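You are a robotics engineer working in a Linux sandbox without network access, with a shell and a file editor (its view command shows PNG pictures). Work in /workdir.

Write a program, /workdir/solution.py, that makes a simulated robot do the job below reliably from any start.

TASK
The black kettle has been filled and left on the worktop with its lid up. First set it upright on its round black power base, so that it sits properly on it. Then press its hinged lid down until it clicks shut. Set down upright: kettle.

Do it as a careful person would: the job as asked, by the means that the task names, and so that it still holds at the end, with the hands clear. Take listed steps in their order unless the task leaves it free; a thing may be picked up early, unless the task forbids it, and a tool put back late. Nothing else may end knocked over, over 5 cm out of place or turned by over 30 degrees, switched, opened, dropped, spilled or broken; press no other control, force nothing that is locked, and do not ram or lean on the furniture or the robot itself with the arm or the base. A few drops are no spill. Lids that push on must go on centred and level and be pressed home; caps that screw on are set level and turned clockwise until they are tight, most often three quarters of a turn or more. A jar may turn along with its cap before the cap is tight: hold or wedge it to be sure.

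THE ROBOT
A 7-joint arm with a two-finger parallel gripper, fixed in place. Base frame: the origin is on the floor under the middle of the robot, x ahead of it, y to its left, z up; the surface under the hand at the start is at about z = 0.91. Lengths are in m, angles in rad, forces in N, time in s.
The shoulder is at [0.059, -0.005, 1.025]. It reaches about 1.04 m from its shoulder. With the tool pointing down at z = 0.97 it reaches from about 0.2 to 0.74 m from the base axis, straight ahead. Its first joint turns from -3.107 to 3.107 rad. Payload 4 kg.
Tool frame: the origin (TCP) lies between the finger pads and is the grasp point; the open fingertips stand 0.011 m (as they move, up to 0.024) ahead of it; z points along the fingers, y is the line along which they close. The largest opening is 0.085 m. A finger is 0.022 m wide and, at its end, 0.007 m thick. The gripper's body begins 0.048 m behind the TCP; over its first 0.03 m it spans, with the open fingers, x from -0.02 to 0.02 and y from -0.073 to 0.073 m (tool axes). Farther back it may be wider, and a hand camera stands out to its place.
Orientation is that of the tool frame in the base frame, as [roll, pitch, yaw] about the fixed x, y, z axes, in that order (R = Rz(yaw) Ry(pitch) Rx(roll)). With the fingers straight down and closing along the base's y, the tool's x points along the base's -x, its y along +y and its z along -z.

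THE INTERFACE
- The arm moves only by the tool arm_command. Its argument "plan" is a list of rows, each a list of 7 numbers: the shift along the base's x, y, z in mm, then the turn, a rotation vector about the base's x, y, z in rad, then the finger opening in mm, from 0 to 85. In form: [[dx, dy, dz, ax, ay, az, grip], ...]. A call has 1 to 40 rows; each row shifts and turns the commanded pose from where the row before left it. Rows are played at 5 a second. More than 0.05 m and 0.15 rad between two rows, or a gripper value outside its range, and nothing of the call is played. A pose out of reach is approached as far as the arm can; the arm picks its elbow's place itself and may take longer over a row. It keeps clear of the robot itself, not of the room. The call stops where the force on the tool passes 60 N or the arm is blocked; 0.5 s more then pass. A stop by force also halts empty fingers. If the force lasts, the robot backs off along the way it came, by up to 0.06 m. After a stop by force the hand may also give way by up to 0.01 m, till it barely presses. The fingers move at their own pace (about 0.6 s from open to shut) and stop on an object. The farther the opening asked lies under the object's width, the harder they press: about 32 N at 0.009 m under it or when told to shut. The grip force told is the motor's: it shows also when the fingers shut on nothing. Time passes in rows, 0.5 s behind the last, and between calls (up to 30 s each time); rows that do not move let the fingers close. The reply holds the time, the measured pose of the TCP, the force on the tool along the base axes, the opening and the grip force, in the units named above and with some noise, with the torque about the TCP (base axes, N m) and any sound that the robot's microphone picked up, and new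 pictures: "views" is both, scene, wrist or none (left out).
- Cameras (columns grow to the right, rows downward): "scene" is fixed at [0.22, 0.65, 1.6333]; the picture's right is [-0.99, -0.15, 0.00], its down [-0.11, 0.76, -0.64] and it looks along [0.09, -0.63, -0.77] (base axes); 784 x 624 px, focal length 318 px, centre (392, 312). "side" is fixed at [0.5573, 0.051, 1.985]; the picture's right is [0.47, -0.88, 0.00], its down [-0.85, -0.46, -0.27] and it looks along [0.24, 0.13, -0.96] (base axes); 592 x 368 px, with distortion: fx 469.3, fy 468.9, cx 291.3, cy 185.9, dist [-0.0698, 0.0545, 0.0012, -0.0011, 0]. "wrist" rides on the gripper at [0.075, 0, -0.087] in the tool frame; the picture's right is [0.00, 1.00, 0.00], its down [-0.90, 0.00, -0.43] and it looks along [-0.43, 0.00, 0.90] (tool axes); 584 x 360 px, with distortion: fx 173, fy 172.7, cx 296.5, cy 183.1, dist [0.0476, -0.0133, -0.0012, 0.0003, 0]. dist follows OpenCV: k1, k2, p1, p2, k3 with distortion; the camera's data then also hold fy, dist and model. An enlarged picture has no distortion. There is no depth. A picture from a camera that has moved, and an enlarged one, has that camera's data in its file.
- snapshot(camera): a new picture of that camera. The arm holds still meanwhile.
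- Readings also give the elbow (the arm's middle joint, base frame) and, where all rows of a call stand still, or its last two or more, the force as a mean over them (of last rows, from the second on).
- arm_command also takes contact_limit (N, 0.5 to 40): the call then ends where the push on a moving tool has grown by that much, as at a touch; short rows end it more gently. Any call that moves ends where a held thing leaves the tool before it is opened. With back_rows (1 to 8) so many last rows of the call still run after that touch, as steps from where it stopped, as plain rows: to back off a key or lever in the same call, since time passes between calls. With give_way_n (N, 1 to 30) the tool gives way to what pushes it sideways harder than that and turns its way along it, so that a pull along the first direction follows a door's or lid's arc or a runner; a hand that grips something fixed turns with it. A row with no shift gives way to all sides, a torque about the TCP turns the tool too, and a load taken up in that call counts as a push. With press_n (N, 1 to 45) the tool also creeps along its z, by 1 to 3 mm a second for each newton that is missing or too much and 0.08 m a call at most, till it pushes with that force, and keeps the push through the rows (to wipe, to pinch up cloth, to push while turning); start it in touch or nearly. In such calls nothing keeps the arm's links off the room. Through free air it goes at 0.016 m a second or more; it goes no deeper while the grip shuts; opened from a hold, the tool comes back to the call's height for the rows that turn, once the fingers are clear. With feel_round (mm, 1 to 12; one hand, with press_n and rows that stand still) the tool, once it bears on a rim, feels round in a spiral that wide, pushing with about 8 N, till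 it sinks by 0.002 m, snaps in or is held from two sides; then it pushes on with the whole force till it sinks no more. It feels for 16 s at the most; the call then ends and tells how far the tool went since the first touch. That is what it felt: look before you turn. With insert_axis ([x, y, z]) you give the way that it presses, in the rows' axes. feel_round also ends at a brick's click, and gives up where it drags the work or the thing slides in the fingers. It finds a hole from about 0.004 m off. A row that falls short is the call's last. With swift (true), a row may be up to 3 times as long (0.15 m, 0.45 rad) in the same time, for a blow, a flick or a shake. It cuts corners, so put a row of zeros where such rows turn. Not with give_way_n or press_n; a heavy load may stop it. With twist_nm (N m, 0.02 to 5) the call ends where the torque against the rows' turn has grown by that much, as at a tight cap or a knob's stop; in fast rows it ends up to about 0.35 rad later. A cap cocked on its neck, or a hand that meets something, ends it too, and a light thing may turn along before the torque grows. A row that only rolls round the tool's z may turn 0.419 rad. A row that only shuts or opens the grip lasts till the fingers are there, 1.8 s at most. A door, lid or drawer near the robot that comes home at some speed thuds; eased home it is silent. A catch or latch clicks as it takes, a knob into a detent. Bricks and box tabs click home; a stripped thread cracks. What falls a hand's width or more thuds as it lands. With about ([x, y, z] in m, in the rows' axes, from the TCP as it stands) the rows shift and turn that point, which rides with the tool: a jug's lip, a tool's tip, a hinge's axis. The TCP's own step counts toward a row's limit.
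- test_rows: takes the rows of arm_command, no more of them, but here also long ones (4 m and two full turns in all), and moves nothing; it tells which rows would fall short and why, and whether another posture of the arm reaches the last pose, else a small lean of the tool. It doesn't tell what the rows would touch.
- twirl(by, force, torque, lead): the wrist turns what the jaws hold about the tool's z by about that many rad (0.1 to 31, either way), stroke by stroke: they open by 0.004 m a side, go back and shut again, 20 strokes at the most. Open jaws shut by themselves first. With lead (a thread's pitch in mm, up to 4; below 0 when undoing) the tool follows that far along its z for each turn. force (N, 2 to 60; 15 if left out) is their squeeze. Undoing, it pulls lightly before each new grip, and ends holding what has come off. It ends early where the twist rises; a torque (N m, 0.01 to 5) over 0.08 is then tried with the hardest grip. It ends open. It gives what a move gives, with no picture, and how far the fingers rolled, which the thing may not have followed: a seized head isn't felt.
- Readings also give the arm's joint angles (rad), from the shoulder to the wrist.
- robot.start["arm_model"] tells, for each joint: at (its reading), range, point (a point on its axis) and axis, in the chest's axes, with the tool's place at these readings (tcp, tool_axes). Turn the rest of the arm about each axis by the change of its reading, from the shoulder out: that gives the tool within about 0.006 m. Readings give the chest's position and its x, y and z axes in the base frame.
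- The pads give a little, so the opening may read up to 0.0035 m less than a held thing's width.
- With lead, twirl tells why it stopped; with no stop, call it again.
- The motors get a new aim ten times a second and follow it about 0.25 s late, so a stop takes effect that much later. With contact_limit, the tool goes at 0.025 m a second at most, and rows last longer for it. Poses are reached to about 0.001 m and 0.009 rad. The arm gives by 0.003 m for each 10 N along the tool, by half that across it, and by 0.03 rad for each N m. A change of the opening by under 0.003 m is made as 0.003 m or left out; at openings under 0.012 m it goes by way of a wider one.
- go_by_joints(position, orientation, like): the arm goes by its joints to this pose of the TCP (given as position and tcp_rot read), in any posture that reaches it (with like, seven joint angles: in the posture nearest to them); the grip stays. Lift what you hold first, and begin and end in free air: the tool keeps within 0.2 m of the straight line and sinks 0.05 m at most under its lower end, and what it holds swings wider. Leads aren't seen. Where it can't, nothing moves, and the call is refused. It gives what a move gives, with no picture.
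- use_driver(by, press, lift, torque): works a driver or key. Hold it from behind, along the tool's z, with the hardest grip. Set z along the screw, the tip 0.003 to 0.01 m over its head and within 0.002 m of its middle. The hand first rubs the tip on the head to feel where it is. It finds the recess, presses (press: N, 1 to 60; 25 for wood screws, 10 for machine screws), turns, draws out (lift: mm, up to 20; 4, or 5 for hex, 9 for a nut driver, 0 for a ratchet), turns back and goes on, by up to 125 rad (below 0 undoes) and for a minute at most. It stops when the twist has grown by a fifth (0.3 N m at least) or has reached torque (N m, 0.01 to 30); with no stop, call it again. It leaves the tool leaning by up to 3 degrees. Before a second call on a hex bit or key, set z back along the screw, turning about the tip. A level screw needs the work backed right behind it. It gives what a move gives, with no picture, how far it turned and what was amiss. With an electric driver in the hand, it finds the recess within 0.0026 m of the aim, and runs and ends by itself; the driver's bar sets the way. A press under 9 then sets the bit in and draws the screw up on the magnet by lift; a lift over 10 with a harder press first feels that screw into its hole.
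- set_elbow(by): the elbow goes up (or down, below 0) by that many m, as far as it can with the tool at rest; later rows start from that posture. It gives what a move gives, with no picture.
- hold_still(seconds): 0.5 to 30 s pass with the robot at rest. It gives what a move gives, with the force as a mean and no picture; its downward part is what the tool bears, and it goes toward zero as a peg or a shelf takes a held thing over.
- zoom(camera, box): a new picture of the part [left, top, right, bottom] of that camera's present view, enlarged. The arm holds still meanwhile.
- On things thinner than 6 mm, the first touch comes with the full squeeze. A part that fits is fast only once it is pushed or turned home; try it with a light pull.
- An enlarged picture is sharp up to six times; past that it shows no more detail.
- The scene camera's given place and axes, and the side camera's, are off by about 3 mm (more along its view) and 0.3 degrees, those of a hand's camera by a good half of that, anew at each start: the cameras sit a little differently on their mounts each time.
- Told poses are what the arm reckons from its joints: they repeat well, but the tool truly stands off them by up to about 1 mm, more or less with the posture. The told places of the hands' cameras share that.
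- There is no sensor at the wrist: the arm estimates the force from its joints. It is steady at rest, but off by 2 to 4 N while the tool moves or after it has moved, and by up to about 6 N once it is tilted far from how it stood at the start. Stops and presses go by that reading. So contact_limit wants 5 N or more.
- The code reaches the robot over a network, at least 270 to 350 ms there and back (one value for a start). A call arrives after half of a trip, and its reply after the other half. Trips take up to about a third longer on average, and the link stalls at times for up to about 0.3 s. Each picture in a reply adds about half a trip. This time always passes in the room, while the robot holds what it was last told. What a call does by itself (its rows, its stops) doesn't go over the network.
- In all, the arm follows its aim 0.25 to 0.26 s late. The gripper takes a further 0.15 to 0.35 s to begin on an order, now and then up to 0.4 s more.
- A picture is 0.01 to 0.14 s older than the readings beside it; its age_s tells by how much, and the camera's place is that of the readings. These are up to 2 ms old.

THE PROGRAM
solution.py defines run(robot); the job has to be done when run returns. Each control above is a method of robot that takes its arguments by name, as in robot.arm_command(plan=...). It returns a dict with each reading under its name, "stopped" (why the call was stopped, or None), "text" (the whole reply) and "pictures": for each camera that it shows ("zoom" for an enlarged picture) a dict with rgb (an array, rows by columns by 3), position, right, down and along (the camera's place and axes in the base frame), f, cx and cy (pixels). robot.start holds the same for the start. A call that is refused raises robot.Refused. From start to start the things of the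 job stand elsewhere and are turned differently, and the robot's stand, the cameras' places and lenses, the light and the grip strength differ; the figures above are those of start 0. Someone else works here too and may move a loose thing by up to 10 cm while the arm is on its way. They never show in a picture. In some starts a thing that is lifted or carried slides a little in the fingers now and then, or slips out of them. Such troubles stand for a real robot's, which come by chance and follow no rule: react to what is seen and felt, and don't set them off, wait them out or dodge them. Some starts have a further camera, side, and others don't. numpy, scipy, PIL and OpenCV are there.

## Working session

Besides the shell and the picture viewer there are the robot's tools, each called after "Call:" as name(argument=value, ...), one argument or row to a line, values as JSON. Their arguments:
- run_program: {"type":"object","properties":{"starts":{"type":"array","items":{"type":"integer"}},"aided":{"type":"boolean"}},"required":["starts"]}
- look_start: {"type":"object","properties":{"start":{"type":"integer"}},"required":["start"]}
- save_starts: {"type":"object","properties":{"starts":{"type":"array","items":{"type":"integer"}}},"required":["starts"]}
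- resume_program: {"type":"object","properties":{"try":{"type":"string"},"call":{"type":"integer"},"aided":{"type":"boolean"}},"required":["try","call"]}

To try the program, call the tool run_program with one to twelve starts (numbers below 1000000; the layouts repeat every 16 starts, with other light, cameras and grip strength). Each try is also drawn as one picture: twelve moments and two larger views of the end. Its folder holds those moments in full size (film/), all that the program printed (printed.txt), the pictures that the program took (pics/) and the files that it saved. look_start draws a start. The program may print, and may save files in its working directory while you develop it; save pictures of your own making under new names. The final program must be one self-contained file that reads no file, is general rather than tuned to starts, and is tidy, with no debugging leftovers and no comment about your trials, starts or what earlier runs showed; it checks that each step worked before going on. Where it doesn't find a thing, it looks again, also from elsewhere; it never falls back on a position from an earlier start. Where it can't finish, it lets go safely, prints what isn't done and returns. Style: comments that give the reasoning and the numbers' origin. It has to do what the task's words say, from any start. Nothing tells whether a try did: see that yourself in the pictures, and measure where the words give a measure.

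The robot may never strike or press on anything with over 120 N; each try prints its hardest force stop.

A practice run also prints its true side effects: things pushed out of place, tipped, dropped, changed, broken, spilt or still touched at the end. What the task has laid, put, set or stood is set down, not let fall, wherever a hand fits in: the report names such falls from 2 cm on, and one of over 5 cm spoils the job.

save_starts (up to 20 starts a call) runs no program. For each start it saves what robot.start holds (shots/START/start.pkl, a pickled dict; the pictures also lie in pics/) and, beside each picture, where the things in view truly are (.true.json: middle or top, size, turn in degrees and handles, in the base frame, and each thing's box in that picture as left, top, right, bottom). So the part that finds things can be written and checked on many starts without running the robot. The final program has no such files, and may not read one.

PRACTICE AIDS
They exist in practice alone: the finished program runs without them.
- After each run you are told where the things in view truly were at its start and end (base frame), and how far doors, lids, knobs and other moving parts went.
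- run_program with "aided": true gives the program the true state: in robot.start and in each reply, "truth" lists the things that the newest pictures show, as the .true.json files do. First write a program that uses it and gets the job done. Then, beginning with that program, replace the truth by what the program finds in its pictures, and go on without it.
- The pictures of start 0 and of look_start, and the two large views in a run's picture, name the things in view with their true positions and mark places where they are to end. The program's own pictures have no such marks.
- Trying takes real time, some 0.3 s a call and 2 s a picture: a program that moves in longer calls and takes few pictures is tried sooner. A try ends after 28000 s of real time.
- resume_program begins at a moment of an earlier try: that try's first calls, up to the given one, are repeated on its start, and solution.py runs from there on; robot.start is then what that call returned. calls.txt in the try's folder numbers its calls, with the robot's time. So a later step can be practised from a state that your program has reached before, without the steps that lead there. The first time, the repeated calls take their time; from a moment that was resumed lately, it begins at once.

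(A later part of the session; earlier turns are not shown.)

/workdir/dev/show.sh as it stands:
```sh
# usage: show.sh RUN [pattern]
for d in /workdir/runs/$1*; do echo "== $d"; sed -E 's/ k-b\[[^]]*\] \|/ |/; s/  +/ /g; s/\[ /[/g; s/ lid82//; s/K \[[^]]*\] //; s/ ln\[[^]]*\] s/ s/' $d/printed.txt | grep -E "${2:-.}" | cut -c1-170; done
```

Call:
run_program(
  starts=[16,17,20,21,22,25],
  aided=true,
)

```text
start 16: the program ran to its end; ended at 852 s after 388 calls; force stops 0; side effects: none; picture: runs/030_start16/film.png
truly, at the start (base frame, m): kettle middle [0.781, 0.251, 1.008], turned 135.0 degrees; kettle base top [0.841, -0.134, 0.927], turned 0.0 degrees; kettle lid middle [0.765, 0.266, 1.166], turned to 81.9 degrees (shut 0.0, open 82.0); hob power key middle [0.367, -0.063, 0.916], slid to -0.0 (shut 0.0, open 0.002); hob minus key middle [0.339, -0.091, 0.916], slid to -0.0 (shut 0.0, open 0.002); hob plus key middle [0.31, -0.12, 0.916], slid to -0.0 (shut 0.0, open 0.002); pan lid middle [0.438, -0.269, 1.021], turned -135.0 degrees; dryer dial middle [0.371, -0.043, 0.762], turned to 0.0 degrees (shut 0.0, open 300.0); dryer water tank middle [0.671, 0.095, 0.762], slid to 0.0 (shut 0.0, open 0.26); saucepan middle [0.422, -0.322, 0.967], turned -107.0 degrees; hob two zone key middle [0.24, -0.19, 0.916], slid to -0.0 (shut 0.0, open 0.002)
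truly, at the end (base frame, m): kettle middle [0.672, 0.03, 1.008], turned 105.0 degrees; kettle base top [0.842, -0.131, 0.928], turned -10.0 degrees; kettle lid middle [0.665, 0.051, 1.166], turned to 82.0 degrees (shut 0.0, open 82.0); kettle switch middle [0.758, 0.079, 0.932], turned to 0.0 degrees (shut 0.0, open 14.0); hob power key middle [0.367, -0.063, 0.916], slid to -0.0 (shut 0.0, open 0.002)
truly, parts that move: kettle lid turns from 0 (shut) to 82 (open) degrees: 81.9 at the start, 81.7 to 82 on the way, 82 at the end; hob power key slides from 0 (shut) to 2 (open) mm: -0 at the start, -0 to -0 on the way, -0 at the end; hob minus key slides from 0 (shut) to 2 (open) mm: -0 at the start, -0 to -0 on the way, -0 at the end; hob plus key slides from 0 (shut) to 2 (open) mm: -0 at the start, -0 to -0 on the way, -0 at the end; dryer dial turns from 0 (shut) to 300 (open) degrees: 0 at the start, 0 to 0 on the way, 0 at the end; dryer water tank slides from 0 (shut) to 260 (open) mm: 0 at the start, 0 to 0 on the way, 0 at the end; hob two zone key slides from 0 (shut) to 2 (open) mm: -0 at the start, -0 to -0 on the way, -0 at the end; kettle switch turns from 0 (shut) to 14 (open) degrees: -0 at the start, -0 to -0 on the way, 0 at the end
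 -0.1] s0.66 B s0.72 k-b[ 3 -1 26] | eK[ 2  0 -2] ey0.4 eB[ 1 -2] T k-b[ 1 -3 29] ln[ 0.9 -0. ] by-8 lid82 | F[  1  -1 -11] g45.1/22 q[ 0.2  0.6  0.6  1.6 -1.7  0.6  2.3]
   STOP stopped in row 11: the force on the tool changed by as much as was asked; the commanded po
774.5 down      K [ 847 -134  929] y107 ln[0.8 0.5] s0.66 B s0.72 k-b[ 3  0 19] | eK[ 2  0 -4] ey1.1 eB[ 1 -2] T k-b[ 3 -3 23] ln[2.  1.4] by-8 lid82 | F[-1  0 -6] g44.8/21
   swing [ 0.3 -0.   0.6  1.6 -0.7  0.7  1.2] [-0.1 -0.2  0.1  1.8 -0.   0.4  0.1] far top 1.44 low 1.25
789.5 find      1.43 0.52 0.56
789.5 kettle    K [ 845 -126  931] y100 ln[-0.8  3.6] s0.52 B s0.72 k-b[ 1  7 21] | eK[-1  4 -1] ey-0.9 eB[ 1 -2] T k-b[ 3  1 21] ln[0.2 3.9] by-9 lid82 | F[ 0 -2  4] g46.5/0
   swing [-0.1 -0.2  0.1  1.8 -0.   0.4  0.1] [ 0.6  0.1 -0.   1.4  1.   1.4 -1.4] far top 1.46 low 1.21
796.6 base      K [ 847 -128  930] y100 ln[-0.8  3.5] s0.57 B s0.69 k-b[ 2  5 20] | eK[ 0  2 -2] ey-0.4 eB[ 2 -2] T k-b[ 3  1 21] ln[0.2 3.9] by-9 lid82 | F[ 0 -1  2] g46.5/0
796.6 route     [-163.0, 131.0, 106.0] [-46.0, 37.0, 106.0] 0.0
   swing [ 0.6  0.1 -0.   1.4  1.   1.4 -1.4] [ 0.1 -0.4 -0.   2.2  0.1  0.  -0.1] far top 1.46 low 1.20
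   swing [ 0.1 -0.4 -0.   2.2  0.1  0.  -0.1] [-0.2 -0.   0.1  1.7 -0.8  0.5  1.1] far top 1.43 low 1.24
811.8 ready     K [ 845 -129  932] y100 ln[-0.2  3.9] s0.64 B s0.69 k-b[ 0  4 22] | eK[-1  2  1] ey-0.1 eB[ 2 -2] T k-b[ 3  1 21] ln[0.2 3.9] by-9 lid82 | F[ 0 -2  1] g46.5/0 q[-0.1  0.5  0.2  1.9 -2.3  0.5  2.7]
824.4 hold      K [ 831 -128  932] y95 ln[-1.3  1.7] s0.57 B s0.74 k-b[-13   8  22] | eK[ 1  1 -1] ey-0.4 eB[ 2 -4] T k-b[-12   2  24] ln[-0.2  1.2] by-10 lid82 | F[  0  -2 -11] g44.1/17 q[ 0.   0.6  0.2  1.6 -2.1  0.4  2.7]
828.8 hold      K [763 -67 952] y104 ln[2.2 0.1] s0.67 B s0.52 k-b[-82  68  42] | eK[ 2 -2  0] ey0.6 eB[ 3 -5] T k-b[-81  66  42] ln[2.3 0. ] by-10 lid82 | F[  0  -2 -12] g44.8/18 q[ 0.1  0.4  0.2  1.9 -2.1  0.4  2.9]
834.3 hold      K [679  -4 943] y103 ln[0.6 1.8] s0.52 B s0.66 k-b[-166  132   33] | eK[ 0 -1 -2] ey-0.5 eB[ 2 -5] T k-b[-164  128   35] ln[1.4 2.2] by-10 lid82 | F[ -1   0 -11] g44.4/15 q[ 0.6  0.3  0.6  2.1 -2.3  0.5  2.9]
   STOP stopped in row 21: the force on the tool changed by as much as was asked; the commanded po
840.0 down      K [679  -7 912] y103 ln[1.5 1.5] s0.52 B s0.66 k-b[-165  129    2] | eK[-2 -3 -1] ey-1.6 eB[ 2 -5] T k-b[-162  127    3] ln[1.7 1.7] by-10 lid82 | F[ 0 -3 -8] g44.8/16
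Not done: too many attempts

start 17: the program ran to its end; ended at 201 s after 93 calls; force stops 0; side effects: none; picture: runs/030_start17/film.png
truly, at the start (base frame, m): kettle middle [0.626, 0.214, 1.008], turned -106.0 degrees; kettle base top [0.791, -0.218, 0.928], turned 138.0 degrees; kettle lid middle [0.62, 0.193, 1.166], turned to 81.9 degrees (shut 0.0, open 82.0); kettle switch middle [0.526, 0.216, 0.932], turned to -0.0 degrees (shut 0.0, open 14.0); hob power key middle [0.296, -0.063, 0.916], slid to -0.0 (shut 0.0, open 0.002); hob minus key middle [0.268, -0.091, 0.916], slid to -0.0 (shut 0.0, open 0.002); hob plus key middle [0.24, -0.12, 0.916], slid to -0.0 (shut 0.0, open 0.002); pan lid middle [0.368, -0.269, 1.021], turned -135.0 degrees; toaster browning dial middle [0.857, 0.084, 0.948], turned to 100.0 degrees (shut 0.0, open 250.0); pan lid middle [0.573, -0.325, 1.031], turned -135.0 degrees; saucepan middle [0.351, -0.322, 0.967], turned -107.0 degrees; hob one zone key middle [0.197, -0.162, 0.916], slid to -0.0 (shut 0.0, open 0.002); stew pan middle [0.573, -0.325, 0.964], turned -135.0 degrees
truly, at the end (base frame, m): kettle middle [0.789, -0.191, 1.024], turned 97.0 degrees; kettle base top [0.791, -0.218, 0.927], turned 138.0 degrees; kettle lid middle [0.792, -0.218, 1.125], turned to -0.0 degrees (shut 0.0, open 82.0); pan lid middle [0.368, -0.269, 1.021], turned -135.0 degrees; pan lid middle [0.573, -0.325, 1.031], turned -135.0 degrees; hob power key middle [0.296, -0.063, 0.916], slid to -0.0 (shut 0.0, open 0.002)
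truly, parts that move: kettle lid turns from 0 (shut) to 82 (open) degrees: 81.9 at the start, -0 to 82 on the way, -0 at the end; kettle switch turns from 0 (shut) to 14 (open) degrees: -0 at the start, -0 to -0 on the way, 0 at the end; hob power key slides from 0 (shut) to 2 (open) mm: -0 at the start, -0 to -0 on the way, -0 at the end; hob minus key slides from 0 (shut) to 2 (open) mm: -0 at the start, -0 to -0 on the way, -0 at the end; hob plus key slides from 0 (shut) to 2 (open) mm: -0 at the start, -0 to -0 on the way, -0 at the end; toaster browning dial turns from 0 (shut) to 250 (open) degrees: 100 at the start, 100 to 100 on the way, 100 at the end; hob one zone key slides from 0 (shut) to 2 (open) mm: -0 at the start, -0 to -0 on the way, -0 at the end; toaster lever slides from 0 (shut) to 76 (open) mm: -0 at the start, -0 to -0 on the way, -0 at the end

122.0 hold      K [ 778 -166  945] y100 ln[0. 0.] s0.72 B s0.21 k-b[-20  55  35] | eK[ 3 -2  4] ey1.6 eB[ 6 -3] T k-b[-17  54  31] ln[-0.6 -0. ] by138 lid82 | F[ -1   3 -13] g44.5/21 q[ 0.1  0.5  0.5  1.8 -1.9  0.5  2.5]
126.1 hold      K [ 791 -203  946] y100 ln[ 0.2 -0. ] s0.69 B s0.34 k-b[-5 19 36] | eK[ 4 -1  4] ey2.0 eB[ 5 -4] T k-b[-4 17 32] ln[-0.5  0. ] by138 lid82 | F[  1   2 -13] g44.5/22 q[ 0.   0.6  0.5  1.7 -1.8  0.6  2.5]
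128.9 hold      K [ 798 -219  944] y100 ln[-0.4  0.1] s0.65 B s0.63 k-b[ 2  2 34] | eK[ 5 -3  4] ey2.0 eB[ 5 -3] T k-b[ 2  1 29] ln[-1.5 -0.2] by138 lid82 | F[  0   2 -15] g44.5/21 q[ 0.   0.6  0.5  1.7 -1.8  0.6  2.4]
   STOP stopped in row 14: the force on the tool changed by as much as was asked; the commanded po
133.0 down      K [ 799 -221  929] y100 ln[0.5 0.2] s0.65 B s0.63 k-b[ 3  0 19] | eK[6 0 3] ey2.6 eB[ 5 -3] T k-b[ 2 -3 16] ln[ 0.4 -0. ] by138 lid82 | F[ 0  3 -7] g43.6/19
   swing [ 0.   0.   0.5  1.6 -0.8  0.8  1.2] [-0.3 -0.3  0.   1.9 -0.1  0.5  0.1] far top 1.44 low 1.25
148.1 find      1.43 0.52 0.77
148.1 kettle    K [ 795 -222  926] y98 ln[-0.  -0.1] s0.52 B s0.63 k-b[-1 -1 16] | eK[2 1 0] ey0.5 eB[ 5 -3] T k-b[ 2 -4 16] ln[0.1 0. ] by138 lid82 | F[0 2 0] g46.4/0
   swing [-0.3 -0.3  0.   1.9 -0.1  0.5  0.1] [ 0.5  0.  -0.1  1.5  1.   1.4 -1.4] far top 1.46 low 1.20
155.3 base      K [ 796 -222  925] y97 ln[-0.4 -0.2] s0.57 B s0.63 k-b[ 2 -2 15] | eK[ 3  1 -1] ey-0.2 eB[ 3 -1] T k-b[ 2 -4 16] ln[0.1 0. ] by138 lid82 | F[-1  1 -2] g46.4/0
168.1 pushed    K [ 796 -222  925] y97 ln[-0.4 -0.2] s0.57 B s0.63 k-b[ 2 -2 15] | eK[ 3  1 -1] ey-0.2 eB[ 3 -1] T k-b[ 2 -4 16] ln[0.1 0. ] by138 lid3 | F[1 2 1] g0.0/36 q[ 1.8 -0.9  1.6  1.5  0.9  0.4 -0. ]
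   STOP stopped in row 10: the force on the tool changed by as much as was asked; the commanded po
    heard: click 179.7
179.7 pressed   1.0 -0.41 11.3 12.0
   swing [ 1.3 -0.8  1.1  1.6  0.7  0.8  0.1] [-0.3 -0.3  0.   1.9 -0.1  0.5  0.1] far top 1.52 low 1.26
190.9 find      1.43 0.34 0.08
190.9 find      0.0 0.5 0.0
190.9 kettle    K [ 795 -223  926] y98 ln[ 0.3 -0.3] s0.50 B s0.63 k-b[ 0 -4 16] | eK[2 0 0] ey0.1 eB[ 3 -1] T k-b[ 2 -4 16] ln[0.1 0. ] by138 lid-0 | F[0 3 0] g0.0/35
   swing [-0.3 -0.3  0.   1.9 -0.1  0.5  0.1] [ 0.4  0.  -0.2  1.5  1.   1.4 -1.4] far top 1.46 low 1.20
199.0 base      K [ 795 -223  925] y97 ln[-0.3 -0.6] s0.56 B s0.66 k-b[ 0 -3 15] | eK[ 2  0 -1] ey-0.5 eB[ 4 -1] T k-b[ 2 -4 16] ln[0.1 0. ] by138 lid-0 | F[ 0  1 -2] g0.0/35
Done

start 20: the program ran to its end; ended at 159 s after 73 calls; force stops 0; side effects: none; picture: runs/030_start20/film.png
truly, at the start (base frame, m): kettle middle [0.661, 0.187, 1.008], turned 178.0 degrees; kettle base top [0.882, -0.136, 0.927], turned -22.0 degrees; kettle lid middle [0.639, 0.188, 1.166], turned to 81.9 degrees (shut 0.0, open 82.0); hob power key middle [0.367, -0.063, 0.916], slid to -0.0 (shut 0.0, open 0.002); hob minus key middle [0.339, -0.091, 0.916], slid to -0.0 (shut 0.0, open 0.002); kettle switch middle [0.641, 0.285, 0.932], turned to -0.0 degrees (shut 0.0, open 14.0); hob plus key middle [0.31, -0.12, 0.916], slid to -0.0 (shut 0.0, open 0.002); pan lid middle [0.438, -0.269, 1.021], turned -135.0 degrees; dryer dial middle [0.371, -0.043, 0.762], turned to 0.0 degrees (shut 0.0, open 300.0); saucepan middle [0.422, -0.322, 0.967], turned -107.0 degrees; dryer water tank middle [0.671, 0.095, 0.762], slid to 0.0 (shut 0.0, open 0.26); hob two zone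 key middle [0.24, -0.19, 0.916], slid to -0.0 (shut 0.0, open 0.002); pan lid middle [0.643, -0.325, 1.031], turned -135.0 degrees
truly, at the end (base frame, m): kettle middle [0.869, -0.112, 1.024], turned 119.0 degrees; kettle base top [0.882, -0.136, 0.927], turned -22.0 degrees; kettle lid middle [0.882, -0.136, 1.125], turned to -0.0 degrees (shut 0.0, open 82.0)
truly, parts that move: kettle lid turns from 0 (shut) to 82 (open) degrees: 81.9 at the start, -0 to 81.9 on the way, -0 at the end; hob power key slides from 0 (shut) to 2 (open) mm: -0 at the start, -0 to -0 on the way, -0 at the end; hob minus key slides from 0 (shut) to 2 (open) mm: -0 at the start, -0 to -0 on the way, -0 at the end; kettle switch turns from 0 (shut) to 14 (open) degrees: -0 at the start, -0 to -0 on the way, 0 at the end; hob plus key slides from 0 (shut) to 2 (open) mm: -0 at the start, -0 to -0 on the way, -0 at the end; dryer dial turns from 0 (shut) to 300 (open) degrees: 0 at the start, 0 to 0 on the way, 0 at the end; dryer water tank slides from 0 (shut) to 260 (open) mm: 0 at the start, 0 to 0 on the way, 0 at the end; hob two zone key slides from 0 (shut) to 2 (open) mm: -0 at the start, -0 to -0 on the way, -0 at the end
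ld      K [ 829 -136  943] y121 ln[-0.3  0.2] s0.58 B s0.68 k-b[-60   0  33] | eK[6 2 1] ey1.6 eB[8 0] T k-b[-59  -2  32] ln[-0.6  0.2] by-22 lid82 | F[  0   0 -12] g44.0/22 q[-0.8  0.8 -0.9  1.5 -0.2  0.3  1.5]
 79.7 hold      K [ 858 -137  945] y121 ln[ 0.  -0.1] s0.59 B s0.68 k-b[-31  -1  35] | eK[6 3 1] ey1.5 eB[8 0] T k-b[-30  -4  34] ln[ 0.1 -0.3] by-22 lid82 | F[  1  -1 -13] g44.0/22 q[-0.7  0.8 -0.9  1.4 -0.1  0.3  1.5]
 82.7 hold      K [ 889 -136  945] y121 ln[-0.  -0.1] s0.64 B s0.68 k-b[ 0  0 35] | eK[4 1 2] ey1.1 eB[7 0] T k-b[ 2 -1 33] ln[-0.3  0.1] by-22 lid82 | F[  0  -1 -13] g44.0/22 q[-0.7  0.9 -0.8  1.3 -0.1  0.4  1.4]
   STOP stopped in row 14: the force on the tool changed by as much as was asked; the commanded po
 86.9 down      K [ 889 -136  928] y121 ln[ 0.6 -0.3] s0.64 B s0.68 k-b[-1 -1 18] | eK[4 4 0] ey1.3 eB[7 0] T k-b[ 3 -4 18] ln[1.3 0.1] by-22 lid82 | F[ 1  2 -7] g44.0/20
   swing [-1.3  0.3 -1.2  1.4 -0.4  0.9  1.1] [-0.2 -0.1  0.   1.7 -0.1  0.4  0.1] far top 1.46 low 1.20
102.0 find      1.43 0.5 0.74
102.0 kettle    K [ 891 -138  925] y120 ln[-0.3 -0.1] s0.50 B s0.68 k-b[ 1 -2 15] | eK[ 6  2 -1] ey0.8 eB[7 0] T k-b[ 3 -4 16] ln[ 0.3 -0. ] by-22 lid82 | F[1 0 0] g46.4/0
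   swing [-0.2 -0.1  0.   1.7 -0.1  0.4  0.1] [ 0.7  0.2  0.   1.3  1.   1.4 -1.4] far top 1.46 low 1.21
109.0 base      K [ 890 -139  924] y120 ln[-0.5  0.1] s0.54 B s0.65 k-b[ 2 -1 14] | eK[ 6  1 -2] ey0.5 eB[ 6 -2] T k-b[ 3 -4 16] ln[ 0.3 -0. ] by-22 lid82 | F[-1 -1 -1] g46.4/0
124.2 pushed    K [ 890 -139  924] y120 ln[-0.5  0.1] s0.54 B s0.65 k-b[ 2 -1 14] | eK[ 6  1 -2] ey0.5 eB[ 6 -2] T k-b[ 3 -4 16] ln[ 0.3 -0. ] by-22 lid3 | F[0 0 2] g0.0/30 q[-0.6  0.8 -0.1  0.8 -1.1  1.   1.4]
   STOP stopped in row 11: the force on the tool changed by as much as was asked; the commanded po
    heard: click 137.4
137.4 pressed   1.0 -0.97 9.9 15.0
   swing [-0.9  0.3 -0.1  1.3 -1.1  1.4  1.5] [-0.2 -0.1 -0.   1.7 -0.1  0.4  0.1] far top 1.43 low 1.20
149.4 find      1.43 0.31 0.05
149.4 find      0.0 0.42 0.0
149.4 kettle    K [ 892 -139  925] y120 ln[0.6 0.3] s0.42 B s0.65 k-b[ 5 -1 15] | eK[ 8  1 -1] ey0.9 eB[ 6 -2] T k-b[ 3 -4 16] ln[ 0.3 -0. ] by-22 lid-0 | F[ 0 -2  0] g0.0/30
   swing [-0.2 -0.1 -0.   1.7 -0.1  0.4  0.1] [ 0.6  0.2 -0.   1.3  1.   1.4 -1.4] far top 1.46 low 1.21
156.9 base      K [ 891 -139  924] y120 ln[-0.1  0.1] s0.46 B s0.65 k-b[ 3 -2 14] | eK[ 6  1 -2] ey0.5 eB[ 6 -2] T k-b[ 3 -4 16] ln[ 0.3 -0. ] by-22 lid-0 | F[ 1 -1 -1] g0.0/29
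Done

start 21: the program ran to its end; ended at 16 s after 5 calls; force stops 0; side effects: none; picture: runs/030_start21/film.png
truly, at the start (base frame, m): kettle middle [0.519, -0.42, 1.008], turned 92.0 degrees; kettle base top [0.489, -0.777, 0.927], turned -165.0 degrees; kettle lid middle [0.518, -0.398, 1.166], turned to 81.9 degrees (shut 0.0, open 82.0)
truly, at the end (base frame, m): kettle middle [0.519, -0.42, 1.008], turned 92.0 degrees; kettle base top [0.489, -0.777, 0.927], turned -165.0 degrees; kettle lid middle [0.518, -0.398, 1.166], turned to 81.9 degrees (shut 0.0, open 82.0)
truly, parts that move: kettle lid turns from 0 (shut) to 82 (open) degrees: 81.9 at the start, 81.9 to 81.9 on the way, 81.9 at the end
   swing [-0.3 -0.  -0.6  1.1 -0.   2.   2.9] [-0.2 -0.4  0.   1.8 -0.   0.9  0.1] far top 1.43 low 1.22
 12.6 survey    K [ 521 -450  910] y92 ln[ 0. -0.] s0.39 B s0.45 k-b[ 29 325   0] | eK[1 2 0] ey0.3 eB[3 3] T k-b[ 31 326   0] ln[0. 0.] by-165 lid82 | F[-1  1  2] g85.1/0
Not done: it found no way there; nothing moved

start 22: the program ran to its end; ended at 216 s after 93 calls; force stops 0; side effects: none; picture: runs/030_start22/film.png
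truly, at the start (base frame, m): kettle middle [0.738, 0.204, 1.008], turned -92.0 degrees; kettle base top [0.9, -0.153, 0.927], turned 21.0 degrees; kettle lid middle [0.737, 0.182, 1.166], turned to 81.9 degrees (shut 0.0, open 82.0); kettle switch middle [0.64, 0.184, 0.932], turned to -0.0 degrees (shut 0.0, open 14.0); hob power key middle [0.367, -0.063, 0.916], slid to -0.0 (shut 0.0, open 0.002); hob minus key middle [0.339, -0.091, 0.916], slid to -0.0 (shut 0.0, open 0.002); hob plus key middle [0.31, -0.12, 0.916], slid to -0.0 (shut 0.0, open 0.002); pan lid middle [0.438, -0.269, 1.021], turned -135.0 degrees; hob one zone key middle [0.268, -0.162, 0.916], slid to -0.0 (shut 0.0, open 0.002); saucepan middle [0.422, -0.322, 0.967], turned -107.0 degrees; hob two zone key middle [0.24, -0.19, 0.916], slid to -0.0 (shut 0.0, open 0.002); pan lid middle [0.643, -0.325, 1.031], turned -135.0 degrees
truly, at the end (base frame, m): kettle middle [0.896, -0.127, 1.024], turned 94.0 degrees; kettle base top [0.9, -0.153, 0.927], turned 21.0 degrees; kettle lid middle [0.898, -0.155, 1.125], turned to -0.0 degrees (shut 0.0, open 82.0)
truly, parts that move: kettle lid turns from 0 (shut) to 82 (open) degrees: 81.9 at the start, -0 to 81.9 on the way, -0 at the end; kettle switch turns from 0 (shut) to 14 (open) degrees: -0 at the start, -0 to -0 on the way, 0 at the end; hob power key slides from 0 (shut) to 2 (open) mm: -0 at the start, -0 to -0 on the way, -0 at the end; hob minus key slides from 0 (shut) to 2 (open) mm: -0 at the start, -0 to -0 on the way, -0 at the end; hob plus key slides from 0 (shut) to 2 (open) mm: -0 at the start, -0 to -0 on the way, -0 at the end; hob one zone key slides from 0 (shut) to 2 (open) mm: -0 at the start, -0 to -0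 on the way, -0 at the end; hob two zone key slides from 0 (shut) to 2 (open) mm: -0 at the start, -0 to -0 on the way, -0 at the end; kettle socket switch turns from 0 (shut) to 16 (open) degrees: 16 at the start, 16 to 16 on the way, 16 at the end
2 -7] T k-b[-55  -5  30] ln[0.  0.3] by21 lid82 | F[  0   3 -14] g42.9/22 q[-0.4  0.7 -0.5  1.5 -0.6 -0.   1.4]
133.7 hold      K [ 871 -160  944] y95 ln[-0.3 -0.2] s0.64 B s0.53 k-b[-29  -1  34] | eK[-4  1  5] ey-1.3 eB[ 0 -6] T k-b[-25  -8  28] ln[ 0.3 -0.1] by21 lid82 | F[ -1   2 -14] g42.9/22 q[-0.3  0.7 -0.3  1.4 -0.6  0.1  1.4]
136.9 hold      K [ 899 -160  932] y94 ln[ 0.1 -0.6] s0.69 B s0.56 k-b[-1 -1 22] | eK[-4  0  5] ey-1.0 eB[ 0 -6] T k-b[ 2 -7 17] ln[ 0.6 -0.5] by21 lid82 | F[ -1   1 -10] g42.9/22 q[-0.3  0.8 -0.3  1.3 -0.6  0.1  1.4]
   STOP stopped in row 15: the force on the tool changed by as much as was asked; the commanded po
141.5 down      K [ 900 -160  932] y94 ln[1.1 0.7] s0.69 B s0.56 k-b[ 0 -1 22] | eK[0 1 4] ey0.7 eB[ 0 -6] T k-b[ 0 -8 18] ln[1.8 0.5] by21 lid82 | F[ 0  3 -8] g42.9/22
   swing [-0.6 -0.  -0.4  1.6 -0.6  0.6  0.9] [-0.2 -0.1 -0.   1.7 -0.1  0.4  0.1] far top 1.45 low 1.25
157.2 find      1.43 0.44 0.56
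157.2 kettle    K [ 891 -155  933] y93 ln[-0.4  0. ] s0.44 B s0.56 k-b[-9  4 23] | eK[-7  3  7] ey-1.1 eB[ 0 -6] T k-b[-2 -5 16] ln[-0. -0.] by21 lid82 | F[ 0  4 -1] g46.4/0
   swing [-0.2 -0.1 -0.   1.7 -0.1  0.4  0.1] [ 0.6  0.3 -0.   1.2  1.   1.4 -1.4] far top 1.46 low 1.21
164.4 base      K [ 894 -157  930] y94 ln[-0.3 -0.1] s0.53 B s0.63 k-b[-5 -1 20] | eK[-4  2  4] ey-0.3 eB[-1 -3] T k-b[-2 -5 16] ln[-0. -0.] by21 lid82 | F[ 0  2 -1] g46.4/0
177.5 pushed    K [ 894 -157  930] y94 ln[-0.3 -0.1] s0.53 B s0.63 k-b[-5 -1 20] | eK[-4  2  4] ey-0.3 eB[-1 -3] T k-b[-2 -5 16] ln[-0. -0.] by21 lid3 | F[0 3 1] g0.0/33 q[-0.8  0.8 -1.   1.2  0.8  0.3 -0.2]
   STOP stopped in row 15: the force on the tool changed by as much as was asked; the commanded po
    heard: click 188.8
188.8 pressed   1.0 -6.44 8.2 9.0
   swing [-1.8  0.6 -1.8  1.7  0.6  0.5 -0.1] [-0.1 -0.4  0.1  2.2 -0.2  0.   0.2] far top 1.42 low 1.11
   swing [-0.1 -0.4  0.1  2.2 -0.2  0.   0.2] [-0.2 -0.1  0.   1.7 -0.1  0.4  0.1] far top 1.43 low 1.25
204.9 find      1.43 0.33 0.05
204.9 find      0.0 0.46 0.0
204.9 kettle    K [ 893 -156  930] y93 ln[-0.3 -0.4] s0.46 B s0.63 k-b[-6  0 20] | eK[-6  2  4] ey-1.0 eB[-1 -3] T k-b[-2 -5 16] ln[-0. -0.] by21 lid-0 | F[0 2 0] g0.0/33
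   swing [-0.2 -0.1  0.   1.7 -0.1  0.4  0.1] [ 0.6  0.3 -0.   1.3  1.   1.4 -1.4] far top 1.46 low 1.21
213.5 base      K [ 894 -157  930] y93 ln[-0.1 -0.3] s0.52 B s0.59 k-b[-5 -1 20] | eK[-4  1  4] ey-0.6 eB[-1 -3] T k-b[-2 -5 16] ln[-0. -0.] by21 lid-0 | F[-1  2 -1] g0.0/34
Done

start 25: the program ran to its end; ended at 898 s after 377 calls; force stops 0; side effects: none; picture: runs/030_start25/film.png
truly, at the start (base frame, m): kettle middle [0.615, 0.059, 1.008], turned -59.0 degrees; kettle base top [0.845, -0.165, 0.927], turned -50.0 degrees; kettle lid middle [0.627, 0.04, 1.166], turned to 81.9 degrees (shut 0.0, open 82.0); kettle switch middle [0.545, -0.012, 0.932], turned to -0.0 degrees (shut 0.0, open 14.0); hob power key middle [0.332, -0.098, 0.916], slid to -0.0 (shut 0.0, open 0.002); hob minus key middle [0.303, -0.127, 0.916], slid to -0.0 (shut 0.0, open 0.002); pan lid middle [0.403, -0.304, 1.021], turned -135.0 degrees; saucepan middle [0.387, -0.357, 0.967], turned -107.0 degrees; dryer water tank middle [0.636, 0.06, 0.762], slid to 0.0 (shut 0.0, open 0.26); pan lid middle [0.608, -0.361, 1.031], turned -135.0 degrees; dryer dial middle [0.336, -0.079, 0.762], turned to 0.0 degrees (shut 0.0, open 300.0); stew pan middle [0.608, -0.361, 0.964], turned -135.0 degrees; toaster browning dial middle [0.892, 0.048, 0.948], turned to 100.0 degrees (shut 0.0, open 250.0); kettle base middle [0.845, -0.165, 0.921], turned -50.0 degrees
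truly, at the end (base frame, m): kettle middle [0.821, -0.136, 1.024], turned 122.0 degrees; kettle base top [0.843, -0.162, 0.927], turned -51.0 degrees; kettle lid middle [0.835, -0.16, 1.125], turned to -0.0 degrees (shut 0.0, open 82.0); pan lid middle [0.608, -0.361, 1.031], turned -135.0 degrees; stew pan middle [0.608, -0.361, 0.964], turned -135.0 degrees; kettle plug middle [0.945, -0.289, 1.2], turned -135.0 degrees; kettle socket switch middle [0.988, -0.258, 1.2], turned to 16.0 degrees (shut 0.0, open 16.0); pan lid middle [0.403, -0.304, 1.021], turned -135.0 degrees; cooker isolator switch middle [1.012, -0.234, 1.195], turned to 16.0 degrees (shut 0.0, open 16.0); kettle base middle [0.843, -0.162, 0.921], turned -51.0 degrees; kettle cord middle [0.961, -0.19, 1.009]; saucepan middle [0.387, -0.357, 0.967], turned -107.0 degrees; kettle switch middle [0.89, -0.065, 0.948], turned to 0.0 degrees (shut 0.0, open 14.0); pan lid middle [0.407, -0.59, 1.051], turned -135.0 degrees
truly, parts that move: kettle lid turns from 0 (shut) to 82 (open) degrees: 81.9 at the start, -0 to 82 on the way, -0 at the end; kettle switch turns from 0 (shut) to 14 (open) degrees: -0 at the start, -0 to -0 on the way, 0 at the end; hob power key slides from 0 (shut) to 2 (open) mm: -0 at the start, -0 to -0 on the way, -0 at the end; hob minus key slides from 0 (shut) to 2 (open) mm: -0 at the start, -0 to -0 on the way, -0 at the end; dryer water tank slides from 0 (shut) to 260 (open) mm: 0 at the start, 0 to 0 on the way, 0 at the end; dryer dial turns from 0 (shut) to 300 (open) degrees: 0 at the start, 0 to 0 on the way, 0 at the end; toaster browning dial turns from 0 (shut) to 250 (open) degrees: 100 at the start, 100 to 100 on the way, 100 at the end; hob plus key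 slides from 0 (shut) to 2 (open) mm: -0 at the start, -0 to -0 on the way, -0 at the end
 2.   2.3 -0.1 -0.9]
817.6 hold      K [733 -92 945] y126 ln[-0.1  0.4] s0.58 B s0.61 k-b[-111   67   35] | eK[ 2  4 -1] ey1.2 eB[0 3] T k-b[-112   66   36] ln[1.8 0.4] by-51 lid3 | F[  2   0 -14] g44.5/22 q[-1.   0.7 -1.1  1.9  2.3 -0.2 -1. ]
821.9 hold      K [ 760 -117  944] y125 ln[-0.6  0.1] s0.60 B s0.55 k-b[-84  41  34] | eK[2 4 0] ey1.3 eB[0 4] T k-b[-85  41  35] ln[ 1.2 -0. ] by-51 lid3 | F[  3   0 -14] g44.5/22 q[-1.   0.6 -1.   1.8  2.4 -0.3 -1. ]
825.5 hold      K [ 786 -141  945] y125 ln[-0.4  0.2] s0.52 B s0.57 k-b[-58  18  35] | eK[2 4 0] ey1.4 eB[1 3] T k-b[-59  17  35] ln[1.7 0.2] by-51 lid3 | F[  2   0 -14] g44.5/22 q[-0.9  0.7 -0.9  1.7  2.4 -0.3 -1. ]
829.4 hold      K [ 816 -150  945] y125 ln[-0.2  0.3] s0.54 B s0.67 k-b[-29  10  35] | eK[ 1  5 -1] ey1.1 eB[2 3] T k-b[-28   8  36] ln[2.3 0.1] by-51 lid3 | F[  2   1 -14] g44.5/22 q[-0.8  0.7 -0.8  1.6  2.4 -0.3 -1.1]
832.6 hold      K [ 842 -159  943] y124 ln[-0.3 -0.4] s0.54 B s0.71 k-b[-3  0 33] | eK[ 3  6 -1] ey1.4 eB[2 3] T k-b[-4 -4 33] ln[ 2.4 -1.1] by-51 lid3 | F[  1   0 -14] g43.9/20 q[-0.8  0.7 -0.7  1.5  2.5 -0.4 -1.1]
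   STOP stopped in row 13: the force on the tool changed by as much as was asked; the commanded po
836.9 down      K [ 843 -161  929] y124 ln[ 0.5 -0.3] s0.54 B s0.71 k-b[-2 -1 19] | eK[ 2  7 -1] ey1.5 eB[2 3] T k-b[-2 -5 20] ln[ 3.8 -0.3] by-51 lid3 | F[ 2  1 -8] g43.9/19
   swing [-1.1  0.2 -0.7  1.4  2.4 -1.  -1.7] [-0.1 -0.4  0.1  2.2  0.4  0.  -0.3] far top 1.50 low 1.24
   swing [-0.1 -0.4  0.1  2.2  0.4  0.  -0.3] [-0.2 -0.2  0.   1.8 -0.1  0.4  0.1] far top 1.43 low 1.24
859.0 find      1.43 0.34 0.14
859.0 find      0.0 0.48 0.0
859.0 kettle    K [ 841 -159  928] y124 ln[0.3 0.3] s0.48 B s0.71 k-b[-4  0 18] | eK[4 4 2] ey2.7 eB[2 3] T k-b[-5 -1 16] ln[ 0.1 -0. ] by-51 lid3 | F[ 2  0 -1] g46.8/0
   swing [-0.2 -0.2  0.   1.8 -0.1  0.4  0.1] [ 0.6  0.1 -0.   1.4  1.   1.4 -1.4] far top 1.46 low 1.21
867.1 base      K [ 840 -157  928] y123 ln[-1.3  0.2] s0.51 B s0.68 k-b[-7  4 18] | eK[2 6 2] ey0.9 eB[4 1] T k-b[-5 -1 16] ln[ 0.1 -0. ] by-51 lid3 | F[ 1 -1  1] g46.8/0
877.7 pushed    K [ 840 -157  928] y123 ln[-1.3  0.2] s0.51 B s0.68 k-b[-7  4 18] | eK[2 6 2] ey0.9 eB[4 1] T k-b[-5 -1 16] ln[ 0.1 -0. ] by-51 lid3 | F[ 2 -1  0] g0.0/31 q[-0.5  0.9  0.3  0.5 -1.3  1.3  1.2]
   STOP stopped in row 12: the force on the tool changed by as much as was asked; the commanded po
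    heard: click 893.5
893.5 pressed   1.0 -3.85 16.6 18.0
Not done: too many attempts
```

```bash
cd /workdir; sh dev/show.sh 030_start25 | grep -v -E "swing|STOP stopped in row [0-9]*: the force" | cut -c1-135 | awk '/ hold /{h=$0; n++; next} {if(n){print "   ("n" holds) last:" h; n=0}; print}' | head -70
```

```text
== /workdir/runs/030_start25
 17.6 survey y-57 s0.34 B s0.38 | eK[1 4 0] ey1.3 eB[9 2] T k-b[-247 251 0] ln[0.1 0. ] by-50 | F[1 1 0] g85.3/0
 22.8 find 1.43 0.45 0.48
 22.8 kettle y-58 s0.45 B s0.38 | eK[2 6 0] ey0.1 eB[9 2] T k-b[-247 251 0] ln[0.1 0. ] by-50 | F[1 0 0] g85.3/0
 27.8 base y-58 s0.45 B s0.70 | eK[2 6 0] ey0.1 eB[4 2] T k-b[-247 251 0] ln[0.1 0. ] by-50 | F[2 0 1] g85.3/0
 27.8 swivel -71.92 -40.0 50.0
 38.0 ready y-59 s0.60 B s0.70 | eK[-1 3 0] ey-0.1 eB[4 2] T k-b[-247 251 0] ln[0.1 0. ] by-50 | F[2 -1 0] g42.4/0 q[-0.6 0.9 -0.2 0.8 
 52.1 swivelled y-130 s0.60 B s0.70 | eK[-10 12 -2] ey5.8 eB[4 2] T k-b[-258 248 2] ln[1.2 0.2] by-50 | F[4 -1 1] g23.1/44 q[-0.4 -0. -
 64.1 find 1.43 0.49 0.49
 64.1 kettle y-136 s0.49 B s0.70 | eK[0 4 0] ey-0.2 eB[4 2] T k-b[-259 248 0] ln[0.1 -0. ] by-50 | F[1 -1 0] g42.4/0
 68.4 base y-136 s0.49 B s0.71 | eK[0 4 0] ey-0.2 eB[1 3] T k-b[-259 248 0] ln[0.1 -0. ] by-50 | F[1 0 2] g42.4/0
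 68.4 swivel -55.12 -50.0 50.0
 76.3 ready y-136 s0.62 B s0.71 | eK[1 3 0] ey-0.0 eB[1 3] T k-b[-259 248 0] ln[0.1 -0. ] by-50 | F[1 0 0] g42.4/0 q[-0. -0.3 -0.2 2.4 
 89.0 swivelled y168 s0.62 B s0.71 | eK[-1 1 -2] ey1.0 eB[1 3] T k-b[-263 269 2] ln[1.3 0.6] by-50 | F[-1 -5 -1] g23.1/44 q[0.5 0.4 -0.
102.5 find 1.43 0.44 0.02
102.5 find 0.0 0.52 0.0
102.5 kettle y167 s0.52 B s0.71 | eK[1 4 0] ey-0.0 eB[1 3] T k-b[-261 268 0] ln[0.3 0. ] by-50 lid3 | F[2 0 0] g42.4/0
108.2 base y167 s0.52 B s0.72 | eK[1 4 0] ey-0.0 eB[2 3] T k-b[-261 268 0] ln[0.3 0. ] by-50 lid3 | F[0 1 1] g42.4/0
108.2 route [-57.0, 197.0, 124.0] [-33.0, 49.0, 124.0] 0.0
125.0 ready y167 s0.62 B s0.72 | eK[-2 4 0] ey0.1 eB[2 3] T k-b[-261 268 0] ln[0.3 0. ] by-50 lid3 | F[1 0 0] g47.6/0 q[-1.4 1. -1.4 2.
   (9 holds) last:171.9 hold y124 s0.50 B s0.71 | eK[0 6 -2] ey-2.5 eB[-2 4] T k-b[-3 0 37] ln[2.3 -1. ] by-50 lid3 | F[2 0 -14] g43.7/16 q[-1. 1.1 -1.2 
176.3 down y124 s0.50 B s0.71 | eK[-1 5 -2] ey-2.9 eB[-2 4] T k-b[-2 -1 20] ln[3. -0.8] by-50 lid3 | F[2 1 -10] g43.7/16
195.4 find 1.43 0.36 0.18
195.4 find 0.0 0.47 0.0
195.4 kettle y125 s0.47 B s0.71 | eK[-3 5 3] ey-0.7 eB[-2 4] T k-b[-1 5 16] ln[-0. 0.2] by-50 lid3 | F[2 -1 0] g46.3/0
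203.3 base y126 s0.52 B s0.60 | eK[-1 6 2] ey0.4 eB[2 2] T k-b[-1 5 16] ln[-0. 0.2] by-50 lid3 | F[1 0 0] g46.3/0
203.3 route [-171.0, 114.0, 109.0] [-57.0, 16.0, 109.0] 0.0
219.9 ready y127 s0.46 B s0.60 | eK[0 5 1] ey1.3 eB[2 2] T k-b[-1 5 16] ln[-0. 0.2] by-50 lid3 | F[4 1 0] g46.3/0 q[-1.2 1. -1.3 1.5 0.
   (3 holds) last:243.8 hold y108 s0.63 B s0.57 | eK[0 3 -5] ey0.7 eB[-2 5] T k-b[-171 112 38] ln[3.1 -0.2] by-50 lid3 | F[4 1 -12] g43.7/21 q[-0.7 0.4 -
249.9 down y108 s0.63 B s0.57 | eK[2 3 -5] ey1.2 eB[-2 5] T k-b[-174 112 4] ln[3.3 -0.1] by-50 lid3 | F[3 0 -10] g43.7/20
272.6 find 1.43 0.4 0.08
272.6 find 0.0 0.47 0.0
272.6 kettle y106 s0.47 B s0.57 | eK[2 3 0] ey0.3 eB[-2 5] T k-b[-174 117 0] ln[0. -0.1] by-50 lid3 | F[2 0 0] g46.3/0
277.5 base y106 s0.47 B s0.63 | eK[2 3 0] ey0.3 eB[1 4] T k-b[-174 117 0] ln[0. -0.1] by-50 lid3 | F[2 0 1] g46.3/0
277.5 route [-158.0, 137.0, 124.0] [-45.0, 39.0, 124.0] 1.0
296.9 ready y106 s0.59 B s0.63 | eK[1 3 0] ey0.3 eB[1 4] T k-b[-174 117 0] ln[0. -0.1] by-50 lid3 | F[2 1 0] g46.3/0 q[-0.6 0.3 -0.6 2.
   (8 holds) last:339.4 hold y125 s0.57 B s0.70 | eK[3 5 -1] ey1.9 eB[1 3] T k-b[-2 0 28] ln[2.3 -0.2] by-50 lid3 | F[2 1 -14] g43.9/23 q[-1. 1.1 -1.5 1.
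343.2 down y125 s0.57 B s0.70 | eK[3 9 -4] ey3.3 eB[1 3] T k-b[-2 -3 22] ln[4.3 0.8] by-50 lid3 | F[2 1 -9] g43.9/20
362.9 find 1.43 0.33 0.17
362.9 find 0.0 0.46 0.0
362.9 kettle y124 s0.46 B s0.70 | eK[3 5 1] ey2.7 eB[1 3] T k-b[-3 1 16] ln[0.1 0. ] by-50 lid3 | F[3 -2 1] g46.3/0
371.0 base y123 s0.52 B s0.70 | eK[1 7 2] ey1.2 eB[4 2] T k-b[-3 1 16] ln[0.1 0. ] by-50 lid3 | F[3 -2 0] g46.3/0
371.0 route [-171.0, 114.0, 104.0] [-57.0, 16.0, 104.0] 0.0
389.6 ready y124 s0.49 B s0.70 | eK[2 7 1] ey2.5 eB[4 2] T k-b[-3 1 16] ln[0.1 0. ] by-50 lid3 | F[3 0 0] g46.3/0 q[-1.2 1. -1.3 1.6 0.
   (3 holds) last:413.1 hold y104 s0.57 B s0.60 | eK[3 2 -3] ey1.7 eB[1 4] T k-b[-170 112 36] ln[2.5 -0.1] by-50 lid3 | F[1 0 -14] g43.7/22 q[-0.4 0.3 -0
418.7 down y104 s0.57 B s0.60 | eK[2 3 1] ey1.4 eB[1 4] T k-b[-170 111 4] ln[3.2 0.1] by-50 lid3 | F[1 0 -11] g43.2/21
439.9 find 1.43 0.39 0.08
439.9 find 0.0 0.45 0.0
439.9 kettle y102 s0.45 B s0.60 | eK[4 4 0] ey0.3 eB[1 4] T k-b[-172 114 0] ln[0.1 -0.3] by-50 lid3 | F[2 -1 2] g46.0/0
444.9 base y102 s0.45 B s0.63 | eK[4 4 0] ey0.3 eB[3 3] T k-b[-172 114 0] ln[0.1 -0.3] by-50 lid3 | F[2 0 0] g46.0/0
444.9 route [-132.0, 162.0, 124.0] [-37.0, 46.0, 124.0] 1.0
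461.2 ready y102 s0.57 B s0.63 | eK[2 4 0] ey0.4 eB[3 3] T k-b[-172 114 0] ln[0.1 -0.3] by-50 lid3 | F[3 0 0] g46.0/0 q[-1. 0.8 -1.5 2.
   (9 holds) last:507.7 hold y124 s0.53 B s0.73 | eK[2 8 -1] ey-1.8 eB[2 3] T k-b[-1 -6 28] ln[3.5 -0.6] by-50 lid3 | F[3 1 -14] g43.7/17 q[-0.7 0.8 -0.6
511.1 down y124 s0.53 B s0.73 | eK[0 8 -1] ey-2.0 eB[2 3] T k-b[0 -7 22] ln[4.5 -0.3] by-50 lid3 | F[4 2 -7] g43.7/17
532.1 find 1.43 0.33 0.17
532.1 find 0.0 0.5 0.0
532.1 kettle y124 s0.50 B s0.73 | eK[-1 6 5] ey0.4 eB[2 3] T k-b[-5 2 16] ln[-0.1 -0.1] by-50 lid3 | F[0 0 1] g46.3/0
540.2 base y124 s0.53 B s0.69 | eK[2 6 2] ey1.0 eB[4 2] T k-b[-5 2 16] ln[-0.1 -0.1] by-50 lid3 | F[1 0 0] g46.3/0
540.2 route [-171.0, 114.0, 104.0] [-57.0, 16.0, 104.0] 0.0
556.5 ready y125 s0.50 B s0.69 | eK[2 6 1] ey2.0 eB[4 2] T k-b[-5 2 16] ln[-0.1 -0.1] by-50 lid3 | F[2 1 1] g46.3/0 q[-1.2 1. -1.3 1.6 
   (3 holds) last:580.1 hold y104 s0.58 B s0.61 | eK[3 2 -4] ey0.7 eB[0 4] T k-b[-171 108 43] ln[4.3 -1. ] by-51 lid3 | F[0 0 -15] g43.9/23 q[-0.2 0.3 -0
586.5 down y104 s0.58 B s0.61 | eK[2 3 -4] ey0.4 eB[0 4] T k-b[-171 106 6] ln[5.2 -0.6] by-51 lid3 | F[1 1 -11] g43.9/21
611.6 find 1.43 0.4 0.1
611.6 find 0.0 0.44 0.0
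611.6 kettle y100 s0.44 B s0.61 | eK[3 4 0] ey0.6 eB[0 4] T k-b[-172 111 0] ln[0.1 0. ] by-51 lid3 | F[3 0 3] g46.0/0
616.5 base y100 s0.44 B s0.63 | eK[3 4 0] ey0.6 eB[3 4] T k-b[-172 111 0] ln[0.1 0. ] by-51 lid3 | F[2 -2 1] g46.0/0
616.5 route [-159.0, 136.0, 124.0] [-45.0, 39.0, 124.0] 1.0
632.4 ready y100 s0.59 B s0.63 | eK[1 4 0] ey0.5 eB[3 4] T k-b[-172 111 0] ln[0.1 0. ] by-51 lid3 | F[2 -1 1] g46.0/0 q[-0.9 0.8 -1.5 2
   (8 holds) last:674.4 hold y124 s0.55 B s0.73 | eK[3 6 -2] ey1.0 eB[2 3] T k-b[-4 -2 27] ln[2.1 -0.5] by-51 lid3 | F[2 0 -14] g43.9/20 q[-0.7 0.7 -0.6 
678.0 down y124 s0.55 B s0.73 | eK[2 5 -2] ey0.9 eB[2 3] T k-b[-2 -2 20] ln[3.1 -0.2] by-51 lid3 | F[3 2 -8] g43.9/20
```

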